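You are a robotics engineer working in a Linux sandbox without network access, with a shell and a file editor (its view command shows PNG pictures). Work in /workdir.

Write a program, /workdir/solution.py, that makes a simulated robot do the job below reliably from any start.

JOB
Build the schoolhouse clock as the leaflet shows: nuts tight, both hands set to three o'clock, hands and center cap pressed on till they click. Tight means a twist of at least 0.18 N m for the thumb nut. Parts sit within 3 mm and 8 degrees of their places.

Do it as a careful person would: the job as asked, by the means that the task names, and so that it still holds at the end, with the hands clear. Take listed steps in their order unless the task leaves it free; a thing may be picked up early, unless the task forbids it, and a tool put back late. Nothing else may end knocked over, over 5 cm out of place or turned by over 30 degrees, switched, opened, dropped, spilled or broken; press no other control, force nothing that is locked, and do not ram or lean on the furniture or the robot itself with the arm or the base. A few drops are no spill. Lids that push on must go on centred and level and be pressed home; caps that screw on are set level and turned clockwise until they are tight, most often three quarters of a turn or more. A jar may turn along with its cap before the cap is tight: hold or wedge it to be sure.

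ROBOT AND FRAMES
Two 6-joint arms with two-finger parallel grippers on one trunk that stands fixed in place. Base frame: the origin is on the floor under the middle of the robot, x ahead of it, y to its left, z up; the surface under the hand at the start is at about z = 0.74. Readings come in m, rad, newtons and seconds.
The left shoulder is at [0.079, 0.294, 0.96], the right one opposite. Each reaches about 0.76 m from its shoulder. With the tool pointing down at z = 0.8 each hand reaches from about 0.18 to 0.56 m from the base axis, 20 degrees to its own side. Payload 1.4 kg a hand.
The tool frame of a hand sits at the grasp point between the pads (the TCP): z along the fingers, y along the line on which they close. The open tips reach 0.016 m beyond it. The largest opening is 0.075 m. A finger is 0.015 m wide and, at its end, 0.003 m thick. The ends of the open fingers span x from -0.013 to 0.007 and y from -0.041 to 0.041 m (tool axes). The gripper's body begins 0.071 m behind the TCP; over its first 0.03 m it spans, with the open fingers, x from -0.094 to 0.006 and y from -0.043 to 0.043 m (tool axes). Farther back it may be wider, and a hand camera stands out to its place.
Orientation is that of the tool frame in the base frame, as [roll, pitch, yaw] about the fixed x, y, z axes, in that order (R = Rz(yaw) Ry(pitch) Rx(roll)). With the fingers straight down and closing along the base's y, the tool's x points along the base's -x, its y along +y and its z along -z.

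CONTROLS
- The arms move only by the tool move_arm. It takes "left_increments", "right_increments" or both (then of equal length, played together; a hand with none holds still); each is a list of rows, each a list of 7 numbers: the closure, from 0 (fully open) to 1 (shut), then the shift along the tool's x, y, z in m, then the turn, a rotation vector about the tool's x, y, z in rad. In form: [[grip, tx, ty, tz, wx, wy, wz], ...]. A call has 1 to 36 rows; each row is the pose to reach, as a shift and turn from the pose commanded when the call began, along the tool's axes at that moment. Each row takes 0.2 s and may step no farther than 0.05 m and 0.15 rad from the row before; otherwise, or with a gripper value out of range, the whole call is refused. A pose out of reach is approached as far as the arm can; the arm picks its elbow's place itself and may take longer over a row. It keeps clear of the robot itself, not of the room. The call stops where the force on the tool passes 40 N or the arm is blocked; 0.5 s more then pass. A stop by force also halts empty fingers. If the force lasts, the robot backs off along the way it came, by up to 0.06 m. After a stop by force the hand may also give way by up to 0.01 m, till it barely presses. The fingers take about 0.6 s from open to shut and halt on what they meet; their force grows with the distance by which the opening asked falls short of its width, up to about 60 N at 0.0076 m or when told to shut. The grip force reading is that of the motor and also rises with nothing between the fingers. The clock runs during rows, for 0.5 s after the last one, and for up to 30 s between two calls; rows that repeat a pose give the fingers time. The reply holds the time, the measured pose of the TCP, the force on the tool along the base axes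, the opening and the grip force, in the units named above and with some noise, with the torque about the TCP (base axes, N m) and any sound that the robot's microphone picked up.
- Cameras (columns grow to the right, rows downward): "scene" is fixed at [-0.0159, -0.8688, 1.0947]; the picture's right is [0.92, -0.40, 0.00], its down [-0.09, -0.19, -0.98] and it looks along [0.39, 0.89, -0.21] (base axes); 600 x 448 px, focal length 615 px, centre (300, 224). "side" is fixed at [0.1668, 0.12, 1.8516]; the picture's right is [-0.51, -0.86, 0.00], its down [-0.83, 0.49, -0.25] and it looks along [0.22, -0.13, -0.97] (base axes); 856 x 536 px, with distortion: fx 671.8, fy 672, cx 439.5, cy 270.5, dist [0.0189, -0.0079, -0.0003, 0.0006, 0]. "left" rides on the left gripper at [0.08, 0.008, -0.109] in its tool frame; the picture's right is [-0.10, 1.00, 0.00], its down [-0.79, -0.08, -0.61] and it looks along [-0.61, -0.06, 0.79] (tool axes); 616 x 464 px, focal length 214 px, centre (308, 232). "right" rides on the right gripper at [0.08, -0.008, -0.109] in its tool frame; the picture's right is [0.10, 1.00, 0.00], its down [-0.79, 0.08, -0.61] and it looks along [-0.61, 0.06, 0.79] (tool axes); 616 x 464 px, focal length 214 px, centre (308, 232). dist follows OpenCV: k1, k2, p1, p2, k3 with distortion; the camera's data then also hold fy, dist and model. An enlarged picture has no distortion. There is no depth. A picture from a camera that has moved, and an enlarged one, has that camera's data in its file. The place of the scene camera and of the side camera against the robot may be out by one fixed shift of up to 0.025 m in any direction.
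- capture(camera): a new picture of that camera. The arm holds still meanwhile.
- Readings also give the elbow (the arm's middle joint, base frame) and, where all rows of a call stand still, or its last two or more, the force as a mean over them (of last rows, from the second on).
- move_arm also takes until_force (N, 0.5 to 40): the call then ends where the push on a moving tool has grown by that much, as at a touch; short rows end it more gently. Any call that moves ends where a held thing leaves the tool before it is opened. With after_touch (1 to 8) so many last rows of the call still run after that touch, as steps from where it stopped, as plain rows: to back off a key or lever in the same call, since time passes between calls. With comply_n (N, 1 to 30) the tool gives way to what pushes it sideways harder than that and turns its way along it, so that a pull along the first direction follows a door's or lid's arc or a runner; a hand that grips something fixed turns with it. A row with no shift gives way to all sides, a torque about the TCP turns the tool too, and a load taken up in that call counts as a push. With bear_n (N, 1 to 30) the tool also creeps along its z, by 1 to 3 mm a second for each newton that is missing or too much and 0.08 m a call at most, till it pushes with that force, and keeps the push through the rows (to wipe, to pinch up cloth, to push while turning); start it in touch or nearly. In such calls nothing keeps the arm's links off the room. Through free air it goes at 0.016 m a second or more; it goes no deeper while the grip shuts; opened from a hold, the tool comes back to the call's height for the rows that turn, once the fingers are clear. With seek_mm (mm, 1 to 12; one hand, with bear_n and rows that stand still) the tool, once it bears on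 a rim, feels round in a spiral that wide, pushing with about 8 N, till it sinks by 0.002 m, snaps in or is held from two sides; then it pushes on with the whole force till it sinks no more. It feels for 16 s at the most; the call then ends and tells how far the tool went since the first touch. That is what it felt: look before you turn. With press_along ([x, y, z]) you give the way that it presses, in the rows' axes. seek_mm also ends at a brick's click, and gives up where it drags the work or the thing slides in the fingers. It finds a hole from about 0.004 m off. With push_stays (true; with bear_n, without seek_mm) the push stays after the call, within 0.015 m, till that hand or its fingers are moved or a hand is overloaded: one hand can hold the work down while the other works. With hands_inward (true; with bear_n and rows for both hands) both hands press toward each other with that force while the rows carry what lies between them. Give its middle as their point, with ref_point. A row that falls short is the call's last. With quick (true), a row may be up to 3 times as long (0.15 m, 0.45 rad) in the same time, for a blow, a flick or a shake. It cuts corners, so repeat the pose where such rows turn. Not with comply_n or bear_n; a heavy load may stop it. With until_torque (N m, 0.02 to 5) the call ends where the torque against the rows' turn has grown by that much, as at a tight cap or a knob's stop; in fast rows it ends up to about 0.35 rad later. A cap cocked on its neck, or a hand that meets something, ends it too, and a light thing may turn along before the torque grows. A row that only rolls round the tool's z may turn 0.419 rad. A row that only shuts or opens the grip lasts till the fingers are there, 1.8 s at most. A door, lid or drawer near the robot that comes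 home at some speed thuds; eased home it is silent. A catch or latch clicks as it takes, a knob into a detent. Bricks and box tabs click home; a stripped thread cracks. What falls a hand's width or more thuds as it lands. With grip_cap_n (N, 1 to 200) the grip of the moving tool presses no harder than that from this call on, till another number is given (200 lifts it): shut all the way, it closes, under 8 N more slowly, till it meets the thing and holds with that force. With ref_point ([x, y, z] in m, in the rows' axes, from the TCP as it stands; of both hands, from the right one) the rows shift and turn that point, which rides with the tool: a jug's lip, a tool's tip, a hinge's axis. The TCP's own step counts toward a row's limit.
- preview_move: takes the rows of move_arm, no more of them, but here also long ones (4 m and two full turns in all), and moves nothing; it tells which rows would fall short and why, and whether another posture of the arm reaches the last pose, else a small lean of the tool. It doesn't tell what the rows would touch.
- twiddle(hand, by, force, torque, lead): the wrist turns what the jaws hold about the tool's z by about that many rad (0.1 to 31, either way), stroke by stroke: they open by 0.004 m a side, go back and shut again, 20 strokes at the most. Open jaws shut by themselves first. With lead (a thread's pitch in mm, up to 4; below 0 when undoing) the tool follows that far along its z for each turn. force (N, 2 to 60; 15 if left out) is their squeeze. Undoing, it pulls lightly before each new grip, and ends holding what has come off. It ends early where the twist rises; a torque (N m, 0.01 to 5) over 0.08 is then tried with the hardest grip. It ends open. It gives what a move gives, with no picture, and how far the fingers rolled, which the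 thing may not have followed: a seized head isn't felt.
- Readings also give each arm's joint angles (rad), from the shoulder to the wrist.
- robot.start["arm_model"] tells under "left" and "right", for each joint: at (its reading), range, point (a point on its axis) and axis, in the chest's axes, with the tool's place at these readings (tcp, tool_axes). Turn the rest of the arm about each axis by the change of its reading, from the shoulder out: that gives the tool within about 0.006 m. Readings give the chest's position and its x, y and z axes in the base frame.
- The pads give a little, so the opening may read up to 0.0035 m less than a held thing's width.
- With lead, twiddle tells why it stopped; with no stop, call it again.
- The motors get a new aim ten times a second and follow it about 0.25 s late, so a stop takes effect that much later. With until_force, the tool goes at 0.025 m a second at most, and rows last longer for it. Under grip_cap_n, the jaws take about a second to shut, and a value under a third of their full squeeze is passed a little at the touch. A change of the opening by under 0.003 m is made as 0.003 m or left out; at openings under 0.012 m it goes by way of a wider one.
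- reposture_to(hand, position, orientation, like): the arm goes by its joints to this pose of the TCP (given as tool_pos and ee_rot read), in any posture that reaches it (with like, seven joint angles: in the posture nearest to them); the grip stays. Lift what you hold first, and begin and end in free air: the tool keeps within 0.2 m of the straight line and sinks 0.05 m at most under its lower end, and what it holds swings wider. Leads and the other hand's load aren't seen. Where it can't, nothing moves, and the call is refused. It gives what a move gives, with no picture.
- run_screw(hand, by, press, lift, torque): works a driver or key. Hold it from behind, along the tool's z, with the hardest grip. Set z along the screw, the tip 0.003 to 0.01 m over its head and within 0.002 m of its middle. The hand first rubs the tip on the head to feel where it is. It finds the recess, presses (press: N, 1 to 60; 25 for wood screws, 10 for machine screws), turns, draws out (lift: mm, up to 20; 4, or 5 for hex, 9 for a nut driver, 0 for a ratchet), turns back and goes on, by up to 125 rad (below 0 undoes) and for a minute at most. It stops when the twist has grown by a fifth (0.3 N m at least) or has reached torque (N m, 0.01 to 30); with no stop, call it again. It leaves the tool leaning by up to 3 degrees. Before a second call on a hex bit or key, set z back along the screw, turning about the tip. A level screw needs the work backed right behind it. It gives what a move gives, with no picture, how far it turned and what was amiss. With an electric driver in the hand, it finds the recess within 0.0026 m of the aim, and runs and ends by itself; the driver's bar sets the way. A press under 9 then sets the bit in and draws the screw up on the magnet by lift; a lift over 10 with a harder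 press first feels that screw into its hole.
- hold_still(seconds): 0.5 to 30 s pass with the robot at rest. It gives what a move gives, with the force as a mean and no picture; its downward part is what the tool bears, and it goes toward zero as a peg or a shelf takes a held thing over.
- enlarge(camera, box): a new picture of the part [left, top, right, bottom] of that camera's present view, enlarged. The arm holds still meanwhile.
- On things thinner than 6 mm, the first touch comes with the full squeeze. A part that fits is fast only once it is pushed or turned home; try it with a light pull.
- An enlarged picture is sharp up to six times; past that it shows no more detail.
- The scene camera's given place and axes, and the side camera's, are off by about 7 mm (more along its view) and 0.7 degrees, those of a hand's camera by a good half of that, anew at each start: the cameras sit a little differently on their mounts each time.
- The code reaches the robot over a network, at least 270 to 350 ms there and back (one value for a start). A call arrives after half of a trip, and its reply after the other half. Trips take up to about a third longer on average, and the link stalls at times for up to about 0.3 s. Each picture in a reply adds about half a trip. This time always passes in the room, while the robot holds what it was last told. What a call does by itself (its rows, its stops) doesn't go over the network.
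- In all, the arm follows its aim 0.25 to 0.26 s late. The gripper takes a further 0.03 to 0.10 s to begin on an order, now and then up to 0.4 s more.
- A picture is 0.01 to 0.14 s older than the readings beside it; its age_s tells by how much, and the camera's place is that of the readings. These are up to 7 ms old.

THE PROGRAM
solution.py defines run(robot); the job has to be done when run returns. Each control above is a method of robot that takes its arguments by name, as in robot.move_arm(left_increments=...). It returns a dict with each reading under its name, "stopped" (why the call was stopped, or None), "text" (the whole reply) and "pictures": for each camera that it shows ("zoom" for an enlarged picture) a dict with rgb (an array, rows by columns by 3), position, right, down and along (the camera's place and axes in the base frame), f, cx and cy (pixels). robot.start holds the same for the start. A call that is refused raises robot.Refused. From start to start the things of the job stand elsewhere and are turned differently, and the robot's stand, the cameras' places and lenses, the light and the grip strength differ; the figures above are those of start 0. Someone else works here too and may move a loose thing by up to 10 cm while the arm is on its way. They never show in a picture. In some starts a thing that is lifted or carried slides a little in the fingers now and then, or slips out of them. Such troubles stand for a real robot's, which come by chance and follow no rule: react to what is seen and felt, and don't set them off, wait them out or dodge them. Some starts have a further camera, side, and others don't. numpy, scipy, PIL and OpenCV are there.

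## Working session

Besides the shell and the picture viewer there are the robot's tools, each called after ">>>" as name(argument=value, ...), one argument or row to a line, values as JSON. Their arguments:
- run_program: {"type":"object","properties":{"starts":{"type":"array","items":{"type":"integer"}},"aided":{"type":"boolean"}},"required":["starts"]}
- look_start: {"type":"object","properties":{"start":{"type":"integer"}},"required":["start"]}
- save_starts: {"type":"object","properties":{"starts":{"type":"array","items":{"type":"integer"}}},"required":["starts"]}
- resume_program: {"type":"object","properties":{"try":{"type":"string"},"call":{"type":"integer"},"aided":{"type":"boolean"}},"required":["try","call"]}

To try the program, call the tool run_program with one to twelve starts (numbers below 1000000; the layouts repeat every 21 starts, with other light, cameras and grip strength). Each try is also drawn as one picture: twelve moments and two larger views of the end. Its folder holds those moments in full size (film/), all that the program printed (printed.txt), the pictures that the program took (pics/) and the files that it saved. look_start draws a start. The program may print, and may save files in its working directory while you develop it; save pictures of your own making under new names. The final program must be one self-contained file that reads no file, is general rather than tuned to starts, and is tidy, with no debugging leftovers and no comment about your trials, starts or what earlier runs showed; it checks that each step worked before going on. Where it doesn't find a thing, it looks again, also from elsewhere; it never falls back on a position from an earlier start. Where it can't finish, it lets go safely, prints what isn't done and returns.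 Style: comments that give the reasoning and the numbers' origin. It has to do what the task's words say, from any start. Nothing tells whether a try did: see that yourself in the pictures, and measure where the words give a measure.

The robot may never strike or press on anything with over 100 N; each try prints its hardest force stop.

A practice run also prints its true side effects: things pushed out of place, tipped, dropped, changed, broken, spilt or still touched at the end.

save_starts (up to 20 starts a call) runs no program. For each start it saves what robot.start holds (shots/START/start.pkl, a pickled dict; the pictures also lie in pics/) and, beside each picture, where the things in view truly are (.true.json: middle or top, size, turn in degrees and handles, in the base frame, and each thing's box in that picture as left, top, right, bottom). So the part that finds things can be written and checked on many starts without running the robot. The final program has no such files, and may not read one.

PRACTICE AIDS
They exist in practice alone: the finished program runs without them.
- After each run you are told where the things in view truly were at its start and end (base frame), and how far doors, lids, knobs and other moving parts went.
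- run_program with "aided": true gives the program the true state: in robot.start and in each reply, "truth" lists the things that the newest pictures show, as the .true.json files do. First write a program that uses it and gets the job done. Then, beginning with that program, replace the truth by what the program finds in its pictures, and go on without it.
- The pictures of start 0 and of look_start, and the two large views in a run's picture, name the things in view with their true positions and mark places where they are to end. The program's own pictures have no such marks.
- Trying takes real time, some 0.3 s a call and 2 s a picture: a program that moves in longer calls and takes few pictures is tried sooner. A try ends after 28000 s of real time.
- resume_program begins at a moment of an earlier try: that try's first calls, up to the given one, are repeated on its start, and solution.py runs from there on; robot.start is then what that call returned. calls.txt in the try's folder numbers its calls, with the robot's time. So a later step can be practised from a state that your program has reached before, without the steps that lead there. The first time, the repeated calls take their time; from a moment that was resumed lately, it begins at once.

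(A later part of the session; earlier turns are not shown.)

```bash
cd /workdir && cat src/h_plan.py
```

```text
# ---------------------------------------------------------------- planning
# Efforts are arrays over arm, yaw of the grasp on the part, and tilt.  0 is
# comfortable, 1 is at the edge of what works, and infinity is impossible.

YAWS = np.arange(24) * np.pi / 12
TILTS = np.array([0, 0.2, 0.4, 0.55, 0.7, 0.8])    # beyond, the camera meets the table
TURNED = (np.arange(24)[:, None] + np.arange(24)) % 24
STAGING = 1.2          # the effort of setting a part down on the way
AWKWARD = 2.0          # and that of a grasp from which on it is better to drag the part first
# The width (mm) of what the fingers grip, and their tips' height on the part:
# the back's long pin, the gears' tubes and pinion, the dial's ring, the hubs.
GRIPS = {"back": (6, 28), "minute gear": (12, 20), "double gear": (14, 7.5),
         "hour gear": (21, 9), "dial": (50, 6), "nut": (25, 3), "hour hand": (27, 2.5),
         "minute hand": (20, 2.5), "cap": (17, 2.5)}
# Each part's place on the back (mm), its turn there (None if it is round), and
# the heights at which it hovers, meets what it goes on, and ends.
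SEATS = {
    "minute gear": ((0, 0), None, 75, LONG_PIN_TOP, PLATE_TOP),
    "double gear": (SHORT_PIN, None, 68, SHORT_PIN_TOP, PLATE_TOP),
    "hour gear": ((0, 0), None, 75, 46.1, 14.7),
    "dial": ((0, 0), 0, 75, STUD_TOP, POST_TOP),
    "nut": (None, None, 50, STUD_TOP, POST_TOP + DIAL_TOP),
    "hour hand": ((0, 0), 0, 78, 45, 37.3),
    "minute hand": ((0, 0), np.pi / 2, 78, 54.1, 46.2),
    "cap": ((0, 0), None, 78, LONG_PIN_TOP, 55),
}
# What clicks on, and the opening at which the fingertips stand on its rim.
PRESSED = {"hour hand": 0.0195, "minute hand": 0.0115, "cap": 0.0}
ROUND = [name for name, seat in SEATS.items() if seat[1] is None]
# Where a fingertip rests on a part to drag it: how far before its axis, and how
# high (mm).  The minute gear would topple.
TOUCHES = {"back": (50, PLATE_TOP), "dial": (45, DIAL_TOP), "double gear": (16, 6),
           "hour gear": (19, 6), "nut": (2, 10), "hour hand": (0, 3), "minute hand": (0, 6),
           "cap": (0, 10.4)}
CLOCK_RADIUS = 0.115
HOLD_PUSH = 18         # N; with 16 N the clock stood 0.33 N m before it slid
TIGHT = 0.33           # N m as read; the task's 0.18, the wrist's friction and noise
STROKE = 1.8           # a nut is turned from this roll to its opposite
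NUT_OPENING = 0.042


def grasp(name, yaw, tilt):
    """The tool's pose in the part's frame.

    A leaning finger reaches lowest with its front corner, so the more it
    leans, the nearer that corner is brought to the part's axis.
    """
    R, tilt = tool_axes(yaw, tilt), np.asarray(tilt, float)[..., None]
    ahead = 0.0055 * np.minimum(tilt / 0.7, 1)
    height = GRIPS[name][1] * MM + (0.0065 - ahead) * np.sin(tilt)
    return pose(R, height * (0, 0, 1) - ahead * R[..., 0] - TIP_Z * R[..., 2])


def opening_for(name):
    return GRIPS[name][0] * MM + 0.018


def headroom(name):
    """How far the fingers must rise from their grasp to pass over the part."""
    return corners(SHAPES[name], np.eye(4))[:, 2].max() - GRIPS[name][1] * MM + 0.014


def strain(margin):
    """Effort from a margin that is 0 at the limit and 1 where it is ample."""
    return np.where(margin < 0, np.inf, np.maximum(1 - margin, 0) ** 2)


def effort(arm, T, opening, obstacles, rise):
    """Of working at tool pose(s) T, and of coming down to there from rise above."""
    both = np.stack([T, shift(z=rise) @ T])
    total = (strain((inverse(arm.base, both)[1].min(0) - 0.012) / 0.025)
             + strain((arm.joint_room(both).min(0) - 0.08) / 0.2))
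    able = np.isfinite(total)
    total[able] += strain((obstacles.clearance(arm, T[able], opening) - 0.002) / 0.012)
    return total


def chain(first, second):
    """Efforts by arm, yaw, turn and tilt of one grasp used at two places."""
    return first[:, :, None] + second[:, TURNED]


def least(efforts):
    return np.unravel_index(np.argmin(efforts), efforts.shape)


def touch_poses(points, azimuth, swings, tilts, rolls, opening=0.0):
    """Leaning tool poses whose lowest fingertip corner is at one of the points."""
    swing, tilt, roll = np.meshgrid(swings, tilts, rolls)
    R = (tool_axes(azimuth + swing, tilt) @ about(2, roll)).reshape(-1, 3, 3)
    corner = np.c_[np.clip(-5 * R[:, 2, :2], -1, 1) * (0.006, 0.003 + opening / 2),
                   np.full(len(R), TIP_Z)]
    return pose(R, points[:, None] - np.einsum("nij,nj->ni", R, corner)).reshape(-1, 4, 4)


def hold_points():
    """Spots on the dial's face, off its ring, that do not tip it off the posts."""
    grid = (np.indices((19, 19)).reshape(2, -1).T - 9) * 7.0
    posts = np.array(POSTS, np.float32)
    inside = np.array([cv2.pointPolygonTest(posts, tuple(p), True) > 9 for p in grid])
    grid = grid[inside & (norm(grid, axis=1) > 36) & (cdist(grid, posts).min(1) > 23)]
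    return np.c_[grid, np.full(len(grid), POST_TOP + DIAL_TOP)] * MM


def stroke_poses(arm, tips, rolls):
    """The tool upright over a nut, with the fingertips at the point tips."""
    return pose(tool_axes(arm.azimuth(tips) + np.asarray(rolls) + arm.flaws[5]), tips + (0, 0, TIP_Z))


class Planner(Bench):
    """Chooses where the clock is built, and by which arm and grasp a part gets there."""

    def __init__(self, robot):
        super().__init__(robot)
        self.station = None
        self.shunned = []      # (arm, tool pose) of grasps that have failed

    def bad_marks(self, arm, T):
        """Extra effort for tool pose(s) like those that have failed."""
        return sum(1.5 * (norm(T[..., :3, 3] - failed[:3, 3], axis=-1) < 0.02)
                   * (norm(T[..., :3, :3] - failed[:3, :3], axis=(-1, -2)) < 0.45)
                   for whose, failed in self.shunned if whose is arm)

    def efforts(self, name, T, obstacles, rise):
        """Of all grasps of a part at pose T."""
        tools = T @ grasp(name, YAWS[:, None], TILTS + np.zeros((24, 1)))
        return np.array([effort(arm, tools, opening_for(name), obstacles, rise) + 0.3 * TILTS
                         + 0.05 * np.minimum(arm.joints(tools)[..., 5] ** 2, 4)
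                         + self.bad_marks(arm, tools) for arm in self.arms])

    def graspable(self, name):
        """A clock hand is gripped across its stem."""
        return np.where(name.endswith("hand") & (np.abs(np.cos(YAWS)) < 0.8), np.inf, 0)[:, None]

    def pick_efforts(self, part, obstacles=None):
        # Of the part itself only the back's studs can be in the way.
        obstacles = obstacles or self.obstacles(
            [] if part is self.back else [part],
            part.pose[:3, 3] if part is self.back else None, True)
        return self.graspable(part.name) + self.efforts(part.name, part.pose, obstacles,
                                                        headroom(part.name) + 0.01)

    def seat_efforts(self, name, clock, place=(0, 0), obstacles=None):
        """Of fitting a part on the clock; what is pressed on needs an upright tool."""
        own, turn, hover, _, final = SEATS[name]
        T = on_table(clock) @ shift(*np.r_[own or place, final + 6] * MM) @ spin(turn or 0)
        obstacles = obstacles or self.obstacles(axis=T[:3, 3], resting=True)
        total = self.efforts(name, T, obstacles, (hover - final - 6) * MM) + 2 * TILTS ** 2
        if name in PRESSED:
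            total[..., 1:] = np.inf
        return total

    def free_spots(self, part, R, towards):
        """Places off the station with room for a part, the handiest first.

        Yields the pose there with rotation R, and an effort for each further turn.
        """
        taken = ~self.room.bare | (heights_of(
            [piece for other, T in self.placed() if other is not part
             for piece, _ in moved(other.shape, T)]) > 0)
        if part is not self.back:
            taken |= norm(GRID - self.station, axis=2) < CLOCK_RADIUS
        free, spots = distance_to(taken), GRID[::4, ::4].reshape(-1, 2)
        reach = cdist(spots, [arm.base[:2] for arm in self.arms]).min(1)
        able = (free[cell(spots)] > 0.015) & (reach < 0.62)
        spots, reach = spots[able], reach[able]
        outline = corners(part.shape, np.eye(4))
        outline = outline[hull(outline[:, :2])]
        outline = np.vstack([outline + t * (np.roll(outline, 1, 0) - outline)
                             for t in np.arange(0, 1, 0.125)])[::1 + len(outline) // 8]
        turned = carried(pose(R @ about(2, YAWS)), outline)[..., :2]
        room = free[cell(spots[:, None, None] + turned)].min(2)
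        score = (np.minimum(room.max(1), 0.03) - 0.5 * np.maximum(reach - 0.44, 0)
                 - 0.05 * norm(spots - towards[:2], axis=1))
        tried = [(np.inf, np.inf)]
        for k in np.argsort(-score):
            if room[k].max() > 0.008 and len(tried) <= 70 and cdist([spots[k]], tried).min() > 0.03:
                tried.append(spots[k])
                yield pose(R, np.r_[spots[k], TABLE]), 0.5 * strain((room[k] - 0.008) / 0.012)

    def plan_staging(self, part, picks, seats):
        """The best place at which to set a part down on its way to the clock.

        Gives the effort of the whole way, and the first move: arm, yaw, tilt, pose.
        """
        name, best = part.name, (np.inf, None)
        obstacles = self.obstacles([part], resting=True)
        if name in ROUND:
            seats = np.broadcast_to(seats.min(1, keepdims=True), seats.shape)
        for T, cramped in self.free_spots(part, part.pose[:3, :3], self.station):
            there = self.efforts(name, T, obstacles, headroom(name) + 0.01)
            onward = chain(seats + self.graspable(name), there).min((0, 1, 3))
            # Else the arm that seats it shall get it with any grasp, or it shall come nearer.
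            regrasp = chain(self.graspable(name) + seats.min((1, 2), keepdims=True), there)
            onward = np.minimum(onward, regrasp.min((0, 1, 3)) + STAGING + 0.8)
            onward = np.minimum(onward, 8 + 10 * norm(T[:2, 3] - self.station))
            total = chain(picks, there) + (onward + cramped)[:, None] + STAGING
            a, yaw, turn, tilt = at = least(total)
            if total[at] < best[0]:
                best = (total[at], (self.arms[a], YAWS[yaw], TILTS[tilt], T @ spin(YAWS[turn])))
        return best

    def plan_drag(self, part):
        """How a fingertip draws a part to where it can be gripped.

        With the camera rolled to the side, the hand can lie nearly flat and
        reaches 8 cm farther than it grips.  Gives the arm, the opening, the
        tool's pose and the way, or None.
        """
        name, options, best = part.name, [], (np.inf, None)
        if name not in TOUCHES:
            return None
        obstacles = self.obstacles([part], resting=True)
        before, height = np.array(TOUCHES[name]) * MM
        for arm in self.arms:
            azimuth = arm.azimuth(part.pose[:3, 3])
            point = part.pose[:3, 3] + about(2, azimuth) @ (-before, 0, height)
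            for opening, tilts in ((0, (0.3, 0.5, 0.7, 0.8, 0.9)), (FULL_OPENING, (1, 1.1, 1.2))):
                T = touch_poses(point[None], azimuth, (-0.25, 0, 0.25), tilts,
                                (-1.85, -1.6, -1.2, 1.2, 1.6, 1.85), opening)
                total = effort(arm, T, opening, obstacles, 0.025) + 1 + T[:, 2, 2]
                total += self.bad_marks(arm, T)
                options += [(total[k], arm, opening, T[k]) for k in np.argsort(total)[:6]]
        ways = about(2, YAWS) @ (1, 0, 0) * np.array([0.045, 0.06, 0.08, 0.1, 0.13])[:, None, None]
        outline, steps = corners(part.shape, part.pose)[::4], np.linspace(0, 1, 9)[1:, None]
        start = obstacles.distance(self.arms[0], outline).min()
        for way in ways.reshape(-1, 3):
            # The wrist gives way and the finger skids, so the part comes less far.
            T = shift(*way * (0.85 - 0.008 / norm(way))) @ part.pose
            room = obstacles.distance(self.arms[0], outline + (steps * way)[:, None]).min()
            if room < min(0.008, start - 0.001) or not self.room.bare[cell(outline + way)].all():
                continue
            # A finger that leans can pull, but would skid if it pushed.
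            drags = [(own + effort(arm, pose(p=steps[1::2] * way) @ tool, opening, obstacles, 0.025).max(),
                      arm, opening, tool, way) for own, arm, opening, tool in options
                     if np.isfinite(own) and way[:2] @ tool[:2, 2] < -0.6 * norm(way) * norm(tool[:2, 2])]
            drag = min(drags + [(np.inf,)], key=lambda option: option[0])
            if drag[0] < best[0]:
                picks = self.efforts(name, T, obstacles, headroom(name) + 0.01) + self.graspable(name)
                total = drag[0] + 3 * norm(way) + min(picks.min(), 6 + 10 * (way @ drag[3][:3, 2]))
                best = min(best, (total, drag[1:]), key=lambda option: option[0])
        log("DRAG?", name, best[0], min(o[0] for o in options))  #dev
        return best[1]

    def plan_parking(self, arm):
        """Where the arm can set down what it holds; if nowhere else, where it took it."""
        part, obstacles, best = arm.load, self.obstacles(), (np.inf, arm.load.origin)
        for T, cramped in self.free_spots(part, np.eye(3), arm.tool[:3, 3]):
            T = T @ spin(YAWS)
            total = cramped + effort(arm, T @ arm.grasp, opening_for(part.name), obstacles,
                                     headroom(part.name) + 0.01)
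            if total.min() < best[0] - 0.2:
                best = (total.min(), T[np.argmin(total)])
        return best[1]

    def plan_station(self):
        """Where one arm reaches the clock upright, the other leaning, and little is in the way."""
        spots = GRID[::3, ::3].reshape(-1, 2)
        near, far = np.sort(cdist(spots, [arm.base[:2] for arm in self.arms]), 1).T
        fixed = self.room.heights > 0
        if self.dial.pose is not None:
            fixed = fixed | (heights_of([corners(self.dial.shape, self.dial.pose)]) > 0)
        total = (3 * strain((0.462 - near) / 0.05) + strain((near - 0.3) / 0.05)
                 + 2 * strain((0.62 - far) / 0.14)
                 + strain((spots @ self.room.axes[:, 0] - self.room.edge - 0.07) / 0.04)
                 + strain((self.room.off_walls(spots) - 0.16) / 0.05)
                 + strain((distance_to(fixed)[cell(spots)] - CLOCK_RADIUS - 0.003) / 0.02))
        for part in self.parts[2:]:
            total += 0.25 * self.in_the_way(part, spots)
        log("station", spots[np.argmin(total)], total.min(), near[np.argmin(total)], far[np.argmin(total)])  #dev
        if not np.isfinite(total.min()):
            raise Trouble("there is no place within reach to build the clock")
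        return spots[np.argmin(total)]

    def in_the_way(self, part, station):
        if part.pose is None:
            return False
        outline = corners(part.shape, part.pose)[::4, :2]
        return cdist(np.atleast_2d(station), outline).min(1) < CLOCK_RADIUS + 0.005

    def plan_hold(self, arm, clock, nut, obstacles):
        """Effort and pose of the hand that holds the dial down, beside the one on the nut."""
        T = touch_poses(apply(clock, hold_points()), arm.azimuth(clock[:3, 3]),
                        (-0.7, -0.35, 0, 0.35, 0.7), (0.5, 0.7, 0.85), (-1.5, -0.8, 0, 0.8, 1.5))
        T = T[norm(T[:, :2, 3] - nut[:2], axis=1) > 0.09]
        # The turning hand fills a body of revolution.
        centres, radii = hand_balls(NUT_OPENING)
        ring = np.c_[norm(centres[:, :2], axis=1), TIP_Z - centres[:, 2]]
        own, own_radii = hand_balls(0)
        balls = carried(T, own) - nut
        balls = np.stack([norm(balls[..., :2], axis=-1), balls[..., 2]], -1).reshape(-1, 2)
        gap = ((cdist(balls, ring) - radii).min(1).reshape(len(T), -1) - own_radii).min(1)
        total = 2 * strain((gap - 0.015) / 0.03)
        able = np.isfinite(total)
        total[able] += effort(arm, shift(z=0.008) @ T[able], 0, obstacles, 0.03)
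        total += self.bad_marks(arm, T)
        # To push, the soft wrist aims far below the dial, and that aim must be allowed too.
        for k in np.argsort(total)[:np.isfinite(total).sum()]:
            q = arm.joints(arm.nominal(T[k]))
            q = q + arm.bend(q, HOLD_PUSH)
            if ((off_platform(apply(forward(arm.base, q), own)) > own_radii + 0.015).all()
                    and (q > LOWEST).all() and (q < HIGHEST).all()):
                self.gap = gap[k]  #dev
                return total[k], T[k]
        return np.inf, None

    def plan_nut(self, posts, turns):
        """Gives effort, the clock's pose, the post, the turning arm and the holder's pose."""
        best, present = (np.inf,), self.back.pose
        for turn in turns:
            clock = on_table(present)
            if turn:
                clock = pose(about(2, yaw_of(present) + turn), np.r_[self.station, TABLE])
            self.back.pose = clock
            obstacles, self.back.pose = self.obstacles(resting=True), present
            for post in posts:
                tips = apply(clock, np.r_[post, POST_TOP + DIAL_TOP + 3] * MM)
                for arm in self.arms:
                    poses = stroke_poses(arm, tips + (0, 0, 0.016), np.linspace(-1.6, 1.6, 7))
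                    total = (effort(arm, poses, NUT_OPENING, obstacles, 0.005).max()
                             + (STAGING + 0.1 * abs(turn) if turn else 0))
                    if total < best[0]:
                        more, hold = self.plan_hold(arm.partner, clock, tips, obstacles)
                        if total + more < best[0]:
                            best = (total + more, clock, post, arm, hold)
                            self.best_gap = self.gap  #dev
        return best
```

```bash
cd /workdir && sed -n 1,290p src/i_moves.py
```

```text
# -------------------------------------------------------------- manoeuvres

class Fitting:
    """Brings what a hand holds down onto its pin or stud.  Heights are in mm.

    Every move leaves the joints somewhere in their slack, about 0.6 mm from
    where they should be, but the readings tell where.  So the part is tapped
    on lightly, again and again, wherever the hole is most likely to be.
    """

    GRID = (np.indices((61, 61)).transpose(1, 2, 0) - 30) * 0.1

    def __init__(self, bench, arm, part, place, turn):
        self.bench, self.arm, self.part = bench, arm, part
        self.place, self.turn = np.array(place, float), turn
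        self.hover, self.entry, self.final = SEATS[part.name][2:]
        self.wanted = np.zeros(2)          # where to land, from place
        self.lead = np.zeros(3)            # x, y and turn added to the aim
        square = (self.GRID ** 2).sum(2)
        self.odds = np.exp(-square / (2 * 0.6 ** 2)) + 0.05 * np.exp(-square / (2 * 1.5 ** 2))
        self.taps, self.snaps = 0, arm.snaps

    def goal(self, height, turn=0.0):
        spot = np.r_[self.place + self.wanted + self.lead[:2], height] * MM
        return self.arm.tool_for(self.bench.back.pose @ shift(*spot)
                                 @ spin(self.turn + self.lead[2] + turn))

    def where(self):
        """The part's offset from its place, its height, and its turn from the right one."""
        T = inv(self.bench.back.pose) @ self.arm.tool @ self.arm.held
        turn = 0 if SEATS[self.part.name][1] is None else wrap(yaw_of(T) - self.turn)
        return T[:2, 3] / MM - self.place, T[2, 3] / MM, turn

    @property
    def height(self):
        return self.where()[1]

    def move(self, heights, push=0.0, turns=0.0):
        self.arm.follow([self.goal(*row) for row in np.broadcast(heights, turns)], push=push)
        log("   at", *self.where(), "push", np.max(push), self.arm.reply[self.arm.side + "_ft_force"], said(self.arm.reply))  #dev

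    def correct(self):
        """Most of a miss is chance, so only a part of it is made up for."""
        offset, _, turn = self.where()
        self.lead -= 0.35 * np.r_[offset - self.wanted, turn]

    def review(self, search=0.0):
        if self.part.name != "dial":       # which hides the back
            self.bench.see_clock(self.arm, search)
        if self.arm.load:
            self.bench.see_load(self.arm)

    def descend(self, height):
        """Go down in stages; False if something is in the way."""
        while self.height > height + 2.5:
            low = max(self.height - 12, height)
            self.move(np.linspace(self.height, low, 4)[1:])
            if self.height > low + 4.5:
                return False
            self.correct()
            if low == height:
                break
        return True

    def tap(self):
        """Lift a little and land with about 3 N."""
        level = self.entry if self.descend(self.entry + 5) else self.height
        if self.taps % 4 == 0:
            self.review()
        self.taps += 1
        self.move(level + np.array([5, 5, 3, 1.5, 0, -1.5, -3]), (0, 0, 0, 0, 0, 1, 2))
        return self.where()[0]

    def rule_out(self, offset, catch):
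        """The hole is hardly within catch (mm) of this offset; aim where it now may be."""
        self.odds *= 1 - 0.85 * (norm(self.GRID - offset, axis=2) < catch)
        self.wanted = self.GRID[least(-ndimage.gaussian_filter(self.odds, 5))]

    def find_hole(self):
        # Press fits have next to no lead-in; bores that turn have a millimetre.
        catch = 0.4 if self.part.name in PRESSED else 0.8
        # The part's height in the fingers may be 4 mm out, so only a longer drop counts.
        inside = self.entry - min(5.5, 0.55 * (self.entry - self.final))
        for _ in range(45):
            offset = self.tap()
            if inside < self.height < self.entry - 1.5:
                self.move([inside - 1.5] * 2, 2)
            if self.height < inside:
                log("CAUGHT", self.part.name, self.taps, offset, "in tool", (inv(self.arm.tool) @ self.bench.back.pose)[:2, :2] @ offset)  #dev
                self.wanted = offset
                return
            self.correct()
            self.rule_out(offset, catch)
        raise Trouble(f"the {self.part.name} does not find its place")

    def land(self, within):
        """Tap till the landing is this close (mm) to where it should be."""
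        for k in range(12):
            offset = self.tap()
            if norm(offset - self.wanted) < within * (1 + 0.1 * k):
                break
            self.correct()
        return offset

    def slide_home(self):
        """Lower a gear or the dial, and wiggle it where teeth meet end on or it jams."""
        self.descend(self.final + 4)
        pitch = 0.2 if LOOKS[self.part.name][2] else 0.02
        for turn in (0, 0.5, 1, 1.5, 0.5, -0.5, -1, -1.5, 0, 1, 2, 0, -2, 0):
            self.move([max(self.height - 4, self.final - 1)] * 2, 2, turn * pitch)
            if self.height < self.final + 1.8:
                return
        raise Trouble(f"the {self.part.name} does not go down")

    def press(self):
        """Push harder and harder till the click, but not till the fingers slide (25 N)."""
        level = max(self.height, self.final)
        for push in np.arange(4, 20, 1.5):
            self.move([level], push)
            # The arm gives 0.14 mm to the newton more than its motors tell.
            if self.arm.snaps > self.snaps or self.height + 0.14 * push < self.final - 1.5:
                break


class Builder(Planner):

    axle = np.zeros(2)

    # Handling loose parts

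    def close_in(self, arm, T, within=0.002):
        """Go the last bit to T, to within a finger's tolerance."""
        for _ in range(3):
            arm.settle(T, 0.006)
            miss = (arm.tool - T)[:3, 3]
            log("   close in", miss * 1e3)  #dev
            if norm(miss) < within:
                break
        if miss[2] > 0.004 or norm(miss) > 0.007:
            raise Trouble("something is in the fingers' way")

    def grip(self, arm, part, T, H):
        """Take hold of the part, whose pose is T, with the grasp H."""
        self.close_in(arm, T @ H)
        arm.grasp, arm.held = H, inv(arm.tool) @ T
        arm.held[1, 3] = 0                 # the fingers centre it
        arm.set_fingers(0)
        log("grip", part.name, arm.width * 1e3)  #dev
        if not arm.holds(part):
            raise Trouble(f"the fingers missed the {part.name}")

    def pick(self, arm, part, yaw, tilt):
        log("PICK", part.name, arm.side, yaw, tilt)  #dev
        H, planned, room = grasp(part.name, yaw, tilt), yaw_of(part.pose), headroom(part.name)

        def phase():
            """A round part is taken as planned, whichever way its teeth stand."""
            return spin(part.name in ROUND and planned - yaw_of(part.pose))

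        self.shunned.append((arm, part.pose @ H))
        self.rest(arm.partner)
        self.go(arm, shift(z=room + 0.01) @ part.pose @ H, opening_for(part.name))
        self.watch(arm)
        self.locate(arm, part, 0.012)
        arm.settle(shift(z=room) @ part.pose @ phase() @ H)
        self.locate(arm, part, 0.004)
        self.grip(arm, part, part.pose, phase() @ H)
        arm.grasp, arm.load, part.origin, part.pose = H, part, on_table(part.pose @ phase()), None
        arm.rise(0.022)
        self.see_load(arm)

    def let_go(self, arm, rise, wider=0.012):
        arm.ease()
        arm.set_fingers(arm.width + wider)
        arm.load = None
        arm.rise(rise)

    def put(self, arm, T):
        log("PUT", arm.load.name, mm(T))  #dev
        part = arm.load
        self.go(arm, arm.tool_for(shift(z=0.025) @ T))
        self.watch(arm)
        arm.settle(arm.tool_for(shift(z=0.025) @ T))
        self.see_load(arm)
        arm.follow([arm.tool_for(shift(z=z * MM) @ T) for z in (18, 12, 7, 4, 2, 0, -2, -3)])
        part.pose = on_table(arm.tool @ arm.held)
        self.let_go(arm, headroom(part.name) + 0.003)
        self.locate(arm, part, 0.008)

    def carry(self, part, arm, yaw, tilt, T):
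        self.pick(arm, part, yaw, tilt)
        self.put(arm, T)

    def drag(self, part, arm, opening, T, way):
        """Draw a part over the table, with a fingertip on it at tool pose T."""
        log("DRAG", part.name, arm.side, opening, arm.joints(T), way * 1e3)  #dev
        self.shunned.append((arm, T))
        T = shift(*-part.pose[:3, 3]) @ T
        # The finger grips little better than the table, so it has to outweigh the part well.
        push = 8 if part.name in LARGE else 2

        def tool(*offset):
            return shift(*part.pose[:3, 3] + offset) @ T

        self.rest(arm.partner)
        self.go(arm, tool(0, 0, 0.03), opening)
        self.watch(arm)
        self.locate(arm, part, 0.012)
        arm.settle(tool(0, 0, 0.018))
        self.locate(arm, part, 0.004)
        self.close_in(arm, tool(0, 0, 0.01))
        arm.follow([tool(0, 0, z * MM) for z in (7, 4, 2, 0, 0, 0)], push=push * np.array([0, 0, 0, 0, 0.5, 1]))
        log("   touch", mm(inv(tool(0, 0, 0)) @ arm.tool), (arm.tool - tool(0, 0, 0))[:3, 3] * 1e3, arm.reply[arm.side + "_ft_force"])  #dev
        snap("touch", arm.look(corners(part.shape, part.pose), 3), (part.shape, part.pose))  #dev
        start = arm.tool
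        arm.follow(between(tool(0, 0, 0), tool(*way), 0.005), push=push)
        log("   dragged", (arm.tool - start)[:3, 3] * 1e3, arm.reply[arm.side + "_ft_force"], said(arm.reply))  #dev
        part.pose = on_table(shift(*(arm.tool - start)[:3, 3]) @ part.pose)
        snap("dragged", arm.look(corners(part.shape, part.pose), 3), (part.shape, part.pose))  #dev
        arm.ease()
        arm.rise(0.03)
        # It may have turned, or stayed behind.
        part.pose = None
        self.spot(arm, [part], 0.66)
        self.search()

    def prepare(self, part, seats):
        """Set the part down elsewhere, if need be, till one grasp takes it to its seat.

        Gives that grasp's arm, yaw and tilt, and the turn it will have on the seat.
        """
        before = np.inf
        for left in range(6, -1, -1):
            picks = self.pick_efforts(part)
            direct = chain(picks, seats)[:, :, :None if part.name in ROUND else 1]
            staged, move = np.inf, None
            if left and direct.min() > STAGING + 0.6:
                staged, move = self.plan_staging(part, picks, seats)
            if staged > before - 0.1:      # the last move has led no further
                staged = np.inf
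            log("PLAN", part.name, "pick", picks.min(), "seat", seats.min(), "direct", direct.min(), "staged", staged)  #dev
            awkward = picks.min() > AWKWARD or not np.isfinite(min(staged, direct.min()))
            drag = left and awkward and np.isfinite(seats.min()) and self.plan_drag(part)
            if drag:
                self.drag(part, *drag)
            elif staged < direct.min():
                before = staged
                self.carry(part, *move)
            elif np.isfinite(direct.min()):
                a, yaw, turn, tilt = least(direct)
                return self.arms[a], YAWS[yaw], TILTS[tilt], YAWS[turn]
            else:
                break
        raise Trouble(f"the {part.name} cannot be reached")

    # Placing the clock

    def set_up(self):
        """Clear the station and put the back there, turned as suits the dial."""
        # What lies beyond a grasp is drawn in now; later the clock may be in the way of that.
        bare = self.obstacles(self.parts, resting=True)
        for part in self.parts * 3:
            drag = self.pick_efforts(part, bare).min() > AWKWARD and self.plan_drag(part)
            if drag:
                self.drag(part, *drag)
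        self.station = self.plan_station()
        clock = pose(self.back.pose[:3, :3], np.r_[self.station, TABLE])
        for part in self.parts[2:]:
            if self.in_the_way(part, self.station):
                seats = self.seat_efforts(part.name, clock, obstacles=bare)
                _, move = self.plan_staging(part, self.pick_efforts(part), seats)
                if move is None:
                    raise Trouble(f"the {part.name} cannot be moved out of the way")
                self.carry(part, *move)
        there = self.efforts("back", clock, self.obstacles([self.back], resting=True),
                             headroom("back") + 0.01)
        onward = chain(self.pick_efforts(self.dial), self.seat_efforts("dial", clock, obstacles=bare))
        total = (chain(self.pick_efforts(self.back), there)
                 + (np.minimum(onward.min((0, 1, 3)), 10) + 0.05 * np.abs(wrap(YAWS)))[:, None])
        log("BACK", total.min())  #dev
        if not np.isfinite(total.min()):
            raise Trouble("the back cannot be reached")
        a, yaw, turn, tilt = least(total)
        self.carry(self.back, self.arms[a], YAWS[yaw], TILTS[tilt], clock @ spin(YAWS[turn]))

    def slide_clock(self, clock):
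        """Turn and shift the clock on the table, by the dial's ring."""
        log("SLIDE", mm(clock))  #dev
```

```bash
cd /workdir && sed -n 291,560p src/i_moves.py; cat src/j_job.py
```

```text
        seat = self.dial.seat
        obstacles = self.obstacles([p for p in self.parts if p is self.back or p.seat is not None],
                                   resting=True)
        total = sum(self.efforts("dial", on_table(T) @ seat, obstacles, 0.045) + TILTS
                    for T in (self.back.pose, clock))
        if not np.isfinite(total.min()):
            raise Trouble("the clock cannot be reached")
        a, yaw, tilt = least(total)
        arm, H = self.arms[a], grasp("dial", YAWS[yaw], TILTS[tilt])
        self.come_over(arm, seat @ H, 0.045, opening_for("dial"))
        self.grip(arm, self.dial, self.back.pose @ seat, H)
        start, tool = self.back.pose, arm.tool
        # Of the two ways round, take the one that the wrist can go.
        a, b = arm.joints(tool), arm.joints(clock @ seat @ H)
        rough = (b - a)[[0, 5]].sum()
        angle = rough + wrap(yaw_of(clock) - yaw_of(start) - rough)
        way_there = np.r_[(clock - start)[:2, 3], 0]
        steps = 3 + int(max(abs(angle) / 0.1, norm(way_there) / 0.008))
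        poses = [pose(about(2, t * angle) @ start[:3, :3], start[:3, 3] + t * way_there)
                 for t in np.linspace(0, 1, steps)]
        arm.follow([T @ inv(start) @ tool for T in poses])
        self.back.pose = on_table(arm.tool @ inv(tool) @ start)
        self.let_go(arm, 0.045)
        self.see_clock(arm)

    def come_over(self, arm, T, rise, opening):
        """Bring the empty hand to rest above the tool pose T of the clock's frame."""
        self.rest(arm.partner)
        self.go(arm, shift(z=rise) @ self.back.pose @ T, opening)
        self.see_clock(arm)
        arm.settle(shift(z=rise) @ self.back.pose @ T)
        self.see_clock(arm, 0)

    # Fitting

    def approach(self, fitting):
        arm = fitting.arm
        self.go(arm, fitting.goal(fitting.hover))
        fitting.review(0.015)
        arm.settle(fitting.goal(fitting.hover))

    def see_axle(self, arm):
        """Where (mm) the gears' tubes stand against the dial, which has play on its studs."""
        view = arm.look(corners(AXLE, self.back.pose), 1.6)
        T, _ = match(view, AXLE, self.back.pose, 0.004)
        T, share = fit(view, AXLE, T, (0.002, 0.002) + (1e-4,) * 4, (12, 8, 4, 3))
        snap("axle", view, (AXLE, T))  #dev
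        offset = (inv(self.back.pose) @ T)[:2, 3] / MM
        log("AXLE", share, offset)  #dev
        return offset if share > 0.5 and norm(offset) < 2 else np.zeros(2)

    def bring(self, part):
        """Fetch a gear, the dial, a hand or the cap, and get it started on its pin or studs."""
        place, turn, _, _, final = SEATS[part.name]
        arm, yaw, tilt, more = self.prepare(part, self.seat_efforts(part.name, self.back.pose))
        turn = (turn or 0) + more
        if part.name in ("dial", "hour hand"):
            # These hide what they go on, so the hand looks first, from where it will be.
            T = shift(z=final * MM) @ grasp(part.name, yaw, tilt)
            self.come_over(arm, T, 0.042, opening_for(part.name))
        if part.name == "hour hand":
            self.axle = self.see_axle(arm)
        if part.name in PRESSED:
            place = self.axle
        self.pick(arm, part, yaw, tilt)
        fitting = Fitting(self, arm, part, place, turn)
        if part.name == "double gear":     # its wheel only just clears the minute gear's tube
            fitting.wanted = np.array([4.0, 0])
        self.approach(fitting)
        fitting.descend(fitting.entry + 6)
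        fitting.wanted = np.zeros(2)
        fitting.find_hole()
        part.seat = shift(*np.r_[place, final] * MM) @ spin(turn)
        return fitting

    def visit(self, part):
        """Bring a hand over a part that is on the clock; gives the arm and a grasp."""
        efforts = self.seat_efforts(part.name, self.back.pose) + self.graspable(part.name)
        if not np.isfinite(efforts.min()):
            raise Trouble(f"the {part.name} cannot be reached on the clock")
        a, yaw, tilt = least(efforts)
        arm, H = self.arms[a], grasp(part.name, YAWS[yaw], TILTS[tilt])
        _, turn, hover, _, final = SEATS[part.name]
        self.come_over(arm, pose(about(2, turn or 0), part.seat[:3, 3]) @ H, (hover - final) * MM,
                       opening_for(part.name))
        return arm, H

    def take_again(self, part):
        """Grip a part that is on its pin, but too high or turned wrong."""
        arm, H = self.visit(part)
        turn = SEATS[part.name][1]
        T = part.seat @ self.see_fitted(arm, part)
        self.grip(arm, part, self.back.pose @ (pose(p=T[:3, 3]) if turn is None else T), H)
        arm.load = part
        fitting = Fitting(self, arm, part, part.seat[:2, 3] / MM, turn or 0)
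        fitting.review()
        for _ in range(3):
            _, height, wrong = fitting.where()
            fitting.move(height, 0, np.linspace(wrong, 0, 4))
        return fitting

    def fit_part(self, part):
        """Put a gear, the dial, a hand or the cap on, and see that it sits."""
        fitting = self.bring(part) if part.seat is None else self.take_again(part)
        arm, snaps = fitting.arm, fitting.snaps
        if part.name not in PRESSED:
            fitting.slide_home()
        elif not part.fast:
            fitting.descend(fitting.final + 3)
            fitting.press()
        if part.name in ROUND:
            part.seat = pose(p=part.seat[:3, 3]) @ spin(
                yaw_of(inv(self.back.pose) @ arm.tool @ arm.held))
        part.fast |= arm.snaps > snaps
        self.let_go(arm, (fitting.hover - fitting.final) * MM, 0.008)
        if part.name in PRESSED and not part.fast:
            self.tamp(arm, part)
        self.inspect(arm, part)

    def tamp(self, arm, part):
        """Press a hub home with the fingertips on its rim, where they cannot slide down."""
        arm.set_fingers(PRESSED[part.name])
        self.see_clock(arm)
        rim = self.back.pose @ part.seat @ self.see_fitted(arm, part)
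        rim = apply(rim, (0, 0, corners(part.shape, np.eye(4))[:, 2].max() + TIP_Z))
        T, snaps = pose(tool_axes(yaw_of(arm.tool @ DOWN)), rim), arm.snaps
        self.close_in(arm, shift(z=0.005) @ T, 0.001)
        # The arm stops at 40 N as read, of which its friction may be 5.
        for push in np.arange(5, 36, 2.5):
            arm.follow([T, T], push=push)
            log("   tamp", push, mm(inv(T) @ arm.tool), arm.reply[arm.side + "_ft_force"], said(arm.reply))  #dev
            part.fast = arm.snaps > snaps
            if part.fast:
                break
        arm.ease()
        arm.rise(0.03)
        if not part.fast:
            raise Trouble(f"the {part.name} does not click")
        arm.set_fingers(opening_for(part.name))

    def see_fitted(self, arm, part):
        """A fitted part's pose against its seat; one that is not there has to be sought."""
        if part is self.dial:              # the clock's pose has just been taken from it
            return np.eye(4)
        for turn in (0.9, -1.8, 0):
            seat = self.back.pose @ part.seat
            T, share = self.measure(arm.look(corners(part.shape, seat), 1.7), part, seat, 0.006,
                                    (0.0005, 0.0005, 0.004, 0.002, 0.002, 0.2))
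            log("FITTED", part.name, share, mm(inv(seat) @ T))  #dev
            if share > 0.35:
                return inv(seat) @ T
            if turn:
                self.go(arm, lookout(arm, seat[:3, 3], np.sign(turn) * 0.9, 0.2, 0.08))
                self.see_clock(arm)
        part.seat, part.fast = None, False
        raise Trouble(f"the {part.name} is not on the clock")

    def inspect(self, arm, part):
        """The task allows 3 mm and 8 degrees; half of that angle is left for backlash."""
        level = self.back.pose[2, 3]
        self.see_clock(arm)
        T = self.see_fitted(arm, part)
        if (self.back.pose[2, 3] - level if part is self.dial else T[2, 3]) > 0.003:
            raise Trouble(f"the {part.name} sits too high")
        if part.name.endswith("hand") and abs(yaw_of(T)) > 4 * DEG:
            raise Trouble(f"the {part.name} does not point to three o'clock")
        part.done = True

    def hold_down(self, arm, T):
        """Press on the dial at T (clock frame); else the clock would turn along with a nut."""
        self.shunned.append((arm, self.back.pose @ T))
        self.come_over(arm, T, 0.025, 0)
        T = self.back.pose @ T
        arm.follow([shift(z=z * MM) @ T for z in (18, 12, 7, 3, 0, 0, 0, 0)],
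                   push=(0, 0, 0, 0, 2, 7, 13, HOLD_PUSH))
        log("HOLD", mm(inv(T) @ arm.tool), arm.reply[arm.side + "_ft_force"])  #dev

    def fit_nut(self):
        """Screw the handiest nut onto the handiest free stud, or go on with a loose one."""
        nuts = [part for part in self.parts if part.name == "nut"]
        taken = {tuple(np.round(nut.seat[:2, 3] / MM, 1)): nut
                 for nut in nuts if nut.seat is not None}
        posts = ([post for post in taken if not taken[post].done]
                 or [post for post in POSTS if post not in taken])
        plan = self.plan_nut(posts, [0])
        log("NUT", plan[0], getattr(self, "best_gap", 0) * 1e3)  #dev
        if plan[0] > STAGING + 0.6:
            turned = self.plan_nut(posts, wrap(YAWS[1:]))
            log("NUT turned", turned[0], self.best_gap * 1e3)  #dev
            if turned[0] < plan[0]:
                self.slide_clock(turned[1])
                plan = self.plan_nut(posts, [0])
        if not np.isfinite(plan[0]):
            raise Trouble("no stud can be reached")
        _, clock, post, arm, hold = plan
        hold, nut = inv(clock) @ hold, taken.get(post)
        stud = apply(clock, np.r_[post, STUD_TOP] * MM)
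        if nut is None:
            seats = np.full((2, 24, len(TILTS)), np.inf)
            seats[self.arms.index(arm), :, 0] = 0
            nut = min((nut for nut in nuts if nut.seat is None),
                      key=lambda nut: chain(self.pick_efforts(nut), seats).min())
            _, yaw, _, _ = self.prepare(nut, seats)
            self.pick(arm, nut, yaw, 0)
            self.hold_down(arm.partner, hold)
            turn = arm.azimuth(stud) + arm.flaws[5] + STROKE - yaw - yaw_of(clock)
            self.start_nut(Fitting(self, arm, nut, post, turn))
        else:
            self.hold_down(arm.partner, hold)
            self.go(arm, stroke_poses(arm, stud + (0, 0, 0.02), 0), NUT_OPENING)
            self.see_clock(arm)
            arm.glide(stroke_poses(arm, apply(self.back.pose, nut.seat[:3, 3] + (0, 0, 0.006)), 0))
        self.screw_down(arm, nut)
        self.let_go(arm, 0.03)
        arm.partner.ease()
        self.inspect(arm, nut)
        self.rest(arm)
        arm.partner.rise(0.03)

    def start_nut(self, fitting):
        """Turn the nut on the stud's end till a light pull no longer lifts it."""
        arm, turns = fitting.arm, np.linspace(0, -2 * STROKE, 28)
        self.approach(fitting)
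        for _ in range(6):
            offset = fitting.land(0.6)
            fitting.move(fitting.entry - 2, 1.5, turns)
            low = fitting.height
            fitting.move(low + np.array([1, 4, 7]), 0, turns[-1])
            log("STARTED?", offset, low, fitting.height)  #dev
            if fitting.height < low + 3.5:
                fitting.part.seat = shift(*np.r_[fitting.place, fitting.final] * MM)
                fitting.part.strokes = 1
                fitting.move([low], 0, turns[-1])
                arm.load = None
                return
            fitting.move(fitting.entry + 7, 0, turns[::-1])
            fitting.rule_out(offset, 0.8)
        raise Trouble("the nut does not take the thread")

    def screw_down(self, arm, nut):
        """Turn the nut, stroke by stroke, till it is tight."""
        twists = [0]
        for stroke in range(16):           # it takes six turns, or eleven strokes
            arm.play([arm.reading], NUT_OPENING)
            # With the tips 4 mm over its seat, the fingers have the nut at any height.
            tips = apply(self.back.pose, nut.seat[:3, 3] + (0, 0, 0.004))
            arm.follow(stroke_poses(arm, tips + (0, 0, 0.002),
                                    np.linspace(arm.joints(arm.reading)[5], STROKE, 13)), quick=True)
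            self.see_clock(arm, 0)
            T = pose(p=apply(self.back.pose, nut.seat[:3, 3]))
            self.grip(arm, nut, T, inv(T) @ stroke_poses(arm, T[:3, 3] + (0, 0, 0.004), STROKE))
            poses = [arm.tool @ arm.held @ spin(turn) @ inv(arm.held)
                     for turn in np.linspace(0, -2 * STROKE, 28)[1:]]
            while poses:
                # Once the nut is down, the twist grows by 0.02 N m with each row.
                rows = 3 if twists[-1] > 0.09 else 9 if nut.strokes > 5 else 27
                arm.follow(poses[:rows])
                poses = poses[rows:]
                twists.append(arm.reply[arm.side + "_wrist_torque"][2])
                log("   twist", stroke, len(poses), twists[-1], "lag", (arm.joints(arm.reading) - arm.joints(arm.aim))[5] * 1e3, arm.reply[arm.side + "_ft_force"], said(arm.reply))  #dev
                if np.mean(twists[-2:]) > TIGHT or np.mean(twists[-8:]) > 0.8 * TIGHT:
                    return
            nut.strokes += 1
        raise Trouble("the nut does not get tight")


# --------------------------------------------------------------------- job

TRIES = 5


class Job(Builder):
    """The leaflet's steps in their order, each begun afresh after a mishap."""

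    def get_clear(self, arm):
        """Stop pushing, let go of what is on the clock, and lift the hand."""
        arm.ease()
        if arm.load and (arm.load.seat is not None or not arm.holds(arm.load)):
            arm.load = None
        if arm.load is None and arm.opening == 0:
            arm.set_fingers(arm.width + 0.01)
        low = TABLE + 0.11 - arm.tool[2, 3]
        if low > 0:
            arm.rise(min(low, 0.06))
        if arm.astray:
            arm.reset_aim()

    def recover(self):
        """Get back to empty hands at rest, and to knowing where everything is."""
        arms = sorted(self.arms, key=lambda arm: arm.load is None)
        for arm in arms:
            self.get_clear(arm)
        for arm in arms:
            self.rest(arm)
        if self.room is None:
            return
        for arm in arms:
            self.watch(arm, False)
        self.search()
        for arm in arms:
            if arm.load:
                self.put(arm, self.plan_parking(arm))

    def attempt(self, step, *arguments):
        self.shunned = []
        for tries in range(1, TRIES + 1):
            try:
                if tries > 1:
                    self.recover()
                return step(*arguments)
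            except Trouble as trouble:
                log("TROUBLE", trouble)  #dev
                print("trouble:", round(NOW[0]), trouble)  #dev
                if tries == TRIES:
                    raise

    def fit(self, part):
        """One step of the leaflet; the clock is first brought to its station."""
        if self.station is None or norm(self.back.pose[:2, 3] - self.station) > 0.025:
            if all(other.seat is None for other in self.parts):
                self.set_up()
            elif self.dial.done:
                self.slide_clock(pose(on_table(self.back.pose)[:3, :3], np.r_[self.station, TABLE]))
        if part.name == "nut":
            self.fit_nut()
        else:
            self.fit_part(part)

    def finish(self):
        """Pressing the cap on may have turned the hands, so they are read once more."""
        hour, minute = self.parts[-3:-1]
        if not minute.done:
            self.fit_part(minute)
        arm, _ = self.visit(self.parts[-1])
        minute.done = False
        self.inspect(arm, minute)
        hour.done = abs(yaw_of(self.see_fitted(arm, hour))) < 8 * DEG
        for arm in self.arms:
            self.rest(arm)

    def build(self, first=0):
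        if self.room is None:
            self.attempt(self.survey)
            checkpoint(self, -1)  #dev
        for k, part in enumerate(self.parts[2:5] + [self.dial] + self.parts[5:]):
            if k >= first:
                checkpoint(self, k)  #dev
                self.attempt(self.fit, part)
        checkpoint(self, 10)  #dev
        self.attempt(self.finish)

    def give_up(self):
        """Set down what is held and get clear, as far as that still works."""
        for arm in self.arms:
            with suppress(Trouble):
                self.get_clear(arm)
        for arm in sorted(self.arms, key=lambda arm: arm.load is not None):
            with suppress(Trouble):
                if arm.load:
                    self.put(arm, self.plan_parking(arm))
                self.rest(arm)


def run(robot):
    robot = Counted(robot)  #dev
    job = Job(robot)
    try:
        job.build()
    except Trouble as trouble:
        print("Given up:", trouble)
        job.give_up()
    undone = [part.name for part in job.parts[1:] if not part.done]
    print("Not done: " + ", ".join(undone) if undone else "The clock is built.")
```

```bash
cd /workdir && cat dev/cal0.py dev/sub.py dev/tr.sh dev/x22.py; python3 dev/st1.py 041 | cut -c1-220 | head -40
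```

```text
exec(open('/workdir/dev/lib.py').read())
import json
class R: start=pickle.load(open('/workdir/shots/0/start.pkl','rb'))
job=Job(R)
for a in job.arms: a.reading=a.aim=a.nominal(a.home)
class NoRoom:
    heights=np.zeros(GRID.shape[:2],np.float32)
    def off_walls(s,p): return np.full(p.shape[:-1],9.)
job.room=NoRoom(); ob=job.obstacles()
for L in range(21):
    J=json.load(open(glob.glob('/workdir/shots/%d/pics/*scene.true.json'%L)[0])); J=J if isinstance(J,list) else J['things']
    T=truths({'truth':J},'back')[0]
    row=[]
    for a in job.arms:
        for roll,tilt,d in POSTURES:
            P=lookout(a,apply(T,(0,.015,0)),roll,tilt,d)
            row.append(int(ob.clearance(a,P[None],.075)[0]*1e3))
    print(L,(T[:2,3]*1e3).round(),row)
def sub(f,a,b):
    f='/workdir/'+(f if '/' in f else 'src/'+f); s=open(f).read(); assert s.count(a)==1,(f,a[:60],s.count(a)); open(f,'w').write(s.replace(a,b))
def cut(f,a,z,b):
    """replace from the start of a up to (not including) z"""
    f='/workdir/'+(f if '/' in f else 'src/'+f); s=open(f).read(); assert s.count(a)==1,(f,a[:60],s.count(a)); i=s.index(a); j=s.index(z,i+1) if z else len(s); open(f,'w').write(s[:i]+b+s[j:])
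#!/bin/bash
# tr.sh RUNDIR T0 T1 : log between two times
awk -v a=$2 -v b=$3 '$1>=a && $1<=b' /workdir/runs/$1/log.txt | grep -v -e tipped | tr -s ' ' | cut -c1-${4:-140}
def _screw(self,arm,nut):
    nut.seat=shift(z=0.0052)@nut.seat
    arm.width=arm.width
Job.screw_down=_screw
041_start62  893.7 load nut 0.806 0.833 24.5 change [-0.37  0.73  1.07  0.   -0.01  1.36] in tool [ 1.31  0.09 18.3 ]
041_start62  934.0 load nut 0.814 0.463 24.1 change [-0.49  0.93  0.84  0.01  0.01 -0.87] in tool [ 1.55  0.1  18.53]
041_start65  125.4 load minute gear 0.907 0.753 10.8 change [-0.11  1.17  2.09 -0.05  0.03  0.5 ] in tool [-0.07 -0.06 34.
041_start65  274.9 load double gear 0.932 0.285 13.2 change [ 0.32 -0.26  0.07 -0.91 -1.26  3.77] in tool [11.32 -0.04 23.
041_start65  450.4 load nut 0.585 0 24.6 change [ 2.82 -0.15  0.   -0.   -0.01  0.22] in tool [-1.77 -0.04 19.41]
041_start69  184.2 load back 0.816 0.266 5.2 change [-0.07 -0.33 -6.21 -0.18  0.03 -1.63] in tool [ 8.95 -0.06 49.61]
041_start69 1343.2 load cap 0.939 0.969 15.7 change [ 1.52  1.01 -0.71 -0.01 -0.01  6.97] in tool [ 7.24  0.21 20.18]
041_start70  208.5 load back 0.813 0.294 5.2 change [ 1.15 -0.99 -3.19 -1.48 -1.73 -1.67] in tool [18.97  0.06 43.52]
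041_start71  212.8 load double gear 0.938 0.146 13.7 change [-0.2   0.15  0.01  0.66  1.08 -3.97] in tool [ 9.81 -0.03 23.
041_start73 1319.9 load cap 0.615 0 15.5 change [-0.02 -1.85 -2.04  0.    0.    3.15] in tool [-0.8  -0.15 20.97]
minute gear blocked [-2.5] 
   caught [ -8.8 -10.3  -8.3  -8.7  -8.4  -9.2  -6.3  -8.7  -5.8  -8.8 -10.2] 
   taps [1, 1, 1, 1, 1, 1, 1, 1, 1, 1, 1]
double gear blocked [-0.5  0.2  0.1 -0.2 -0.9  0.3  0.1] 
   caught [ -8.8  -6.6  -8.4  -7.3 -10.6  -8.   -6.6  -7.1  -7.   -6.   -9.6] 
   taps [2, 4, 3, 3, 3, 1, 1, 1, 2, 4, 1]
hour gear blocked [-0.1 -3.1 -0.5] 
   caught [-5.8 -5.8 -5.7 -8.5 -5.6 -6.1 -5.7 -6.3 -6.1 -6.  -6.7] 
   taps [1, 2, 1, 1, 36, 1, 1, 1, 1, 1, 3]
dial blocked [ 0.   0.6 -1. ] 
   caught [-8.7 -9.1 -9.7 -8.6 -8.1 -9.2 -6.8 -9.6 -9.4 -7.2 -8.6] 
   taps [1, 1, 1, 2, 1, 1, 1, 1, 1, 11, 5]
hour hand blocked [-0.3 -0.9  0.1 -0.2  0.3 -2.7 -3.8] 
   caught [-6.5 -6.8 -4.9 -5.9 -4.4 -5.5 -6.6 -5.1 -6.2 -5.8 -6.9] 
   taps [8, 2, 7, 1, 2, 2, 1, 1, 1, 1, 1]
minute hand blocked [-4.3 -0.2 -0.8 -1.7] 
   caught [-6.4 -6.  -6.  -6.3 -6.6 -6.9 -5.3 -6.5 -7.7 -6.4 -6. ] 
   taps [1, 2, 1, 1, 1, 2, 1, 1, 2, 1, 1]
cap blocked [-2.3 -2.3 -2.6] 
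   caught [-5.  -6.6 -5.9 -5.  -6.6 -6.8 -3.8 -3.9 -5.6 -4.9 -6.8] 
   taps [1, 3, 1, 1, 1, 1, 1, 2, 1, 1, 5]
nut blocked [] 
   caught [] 
   taps []
```

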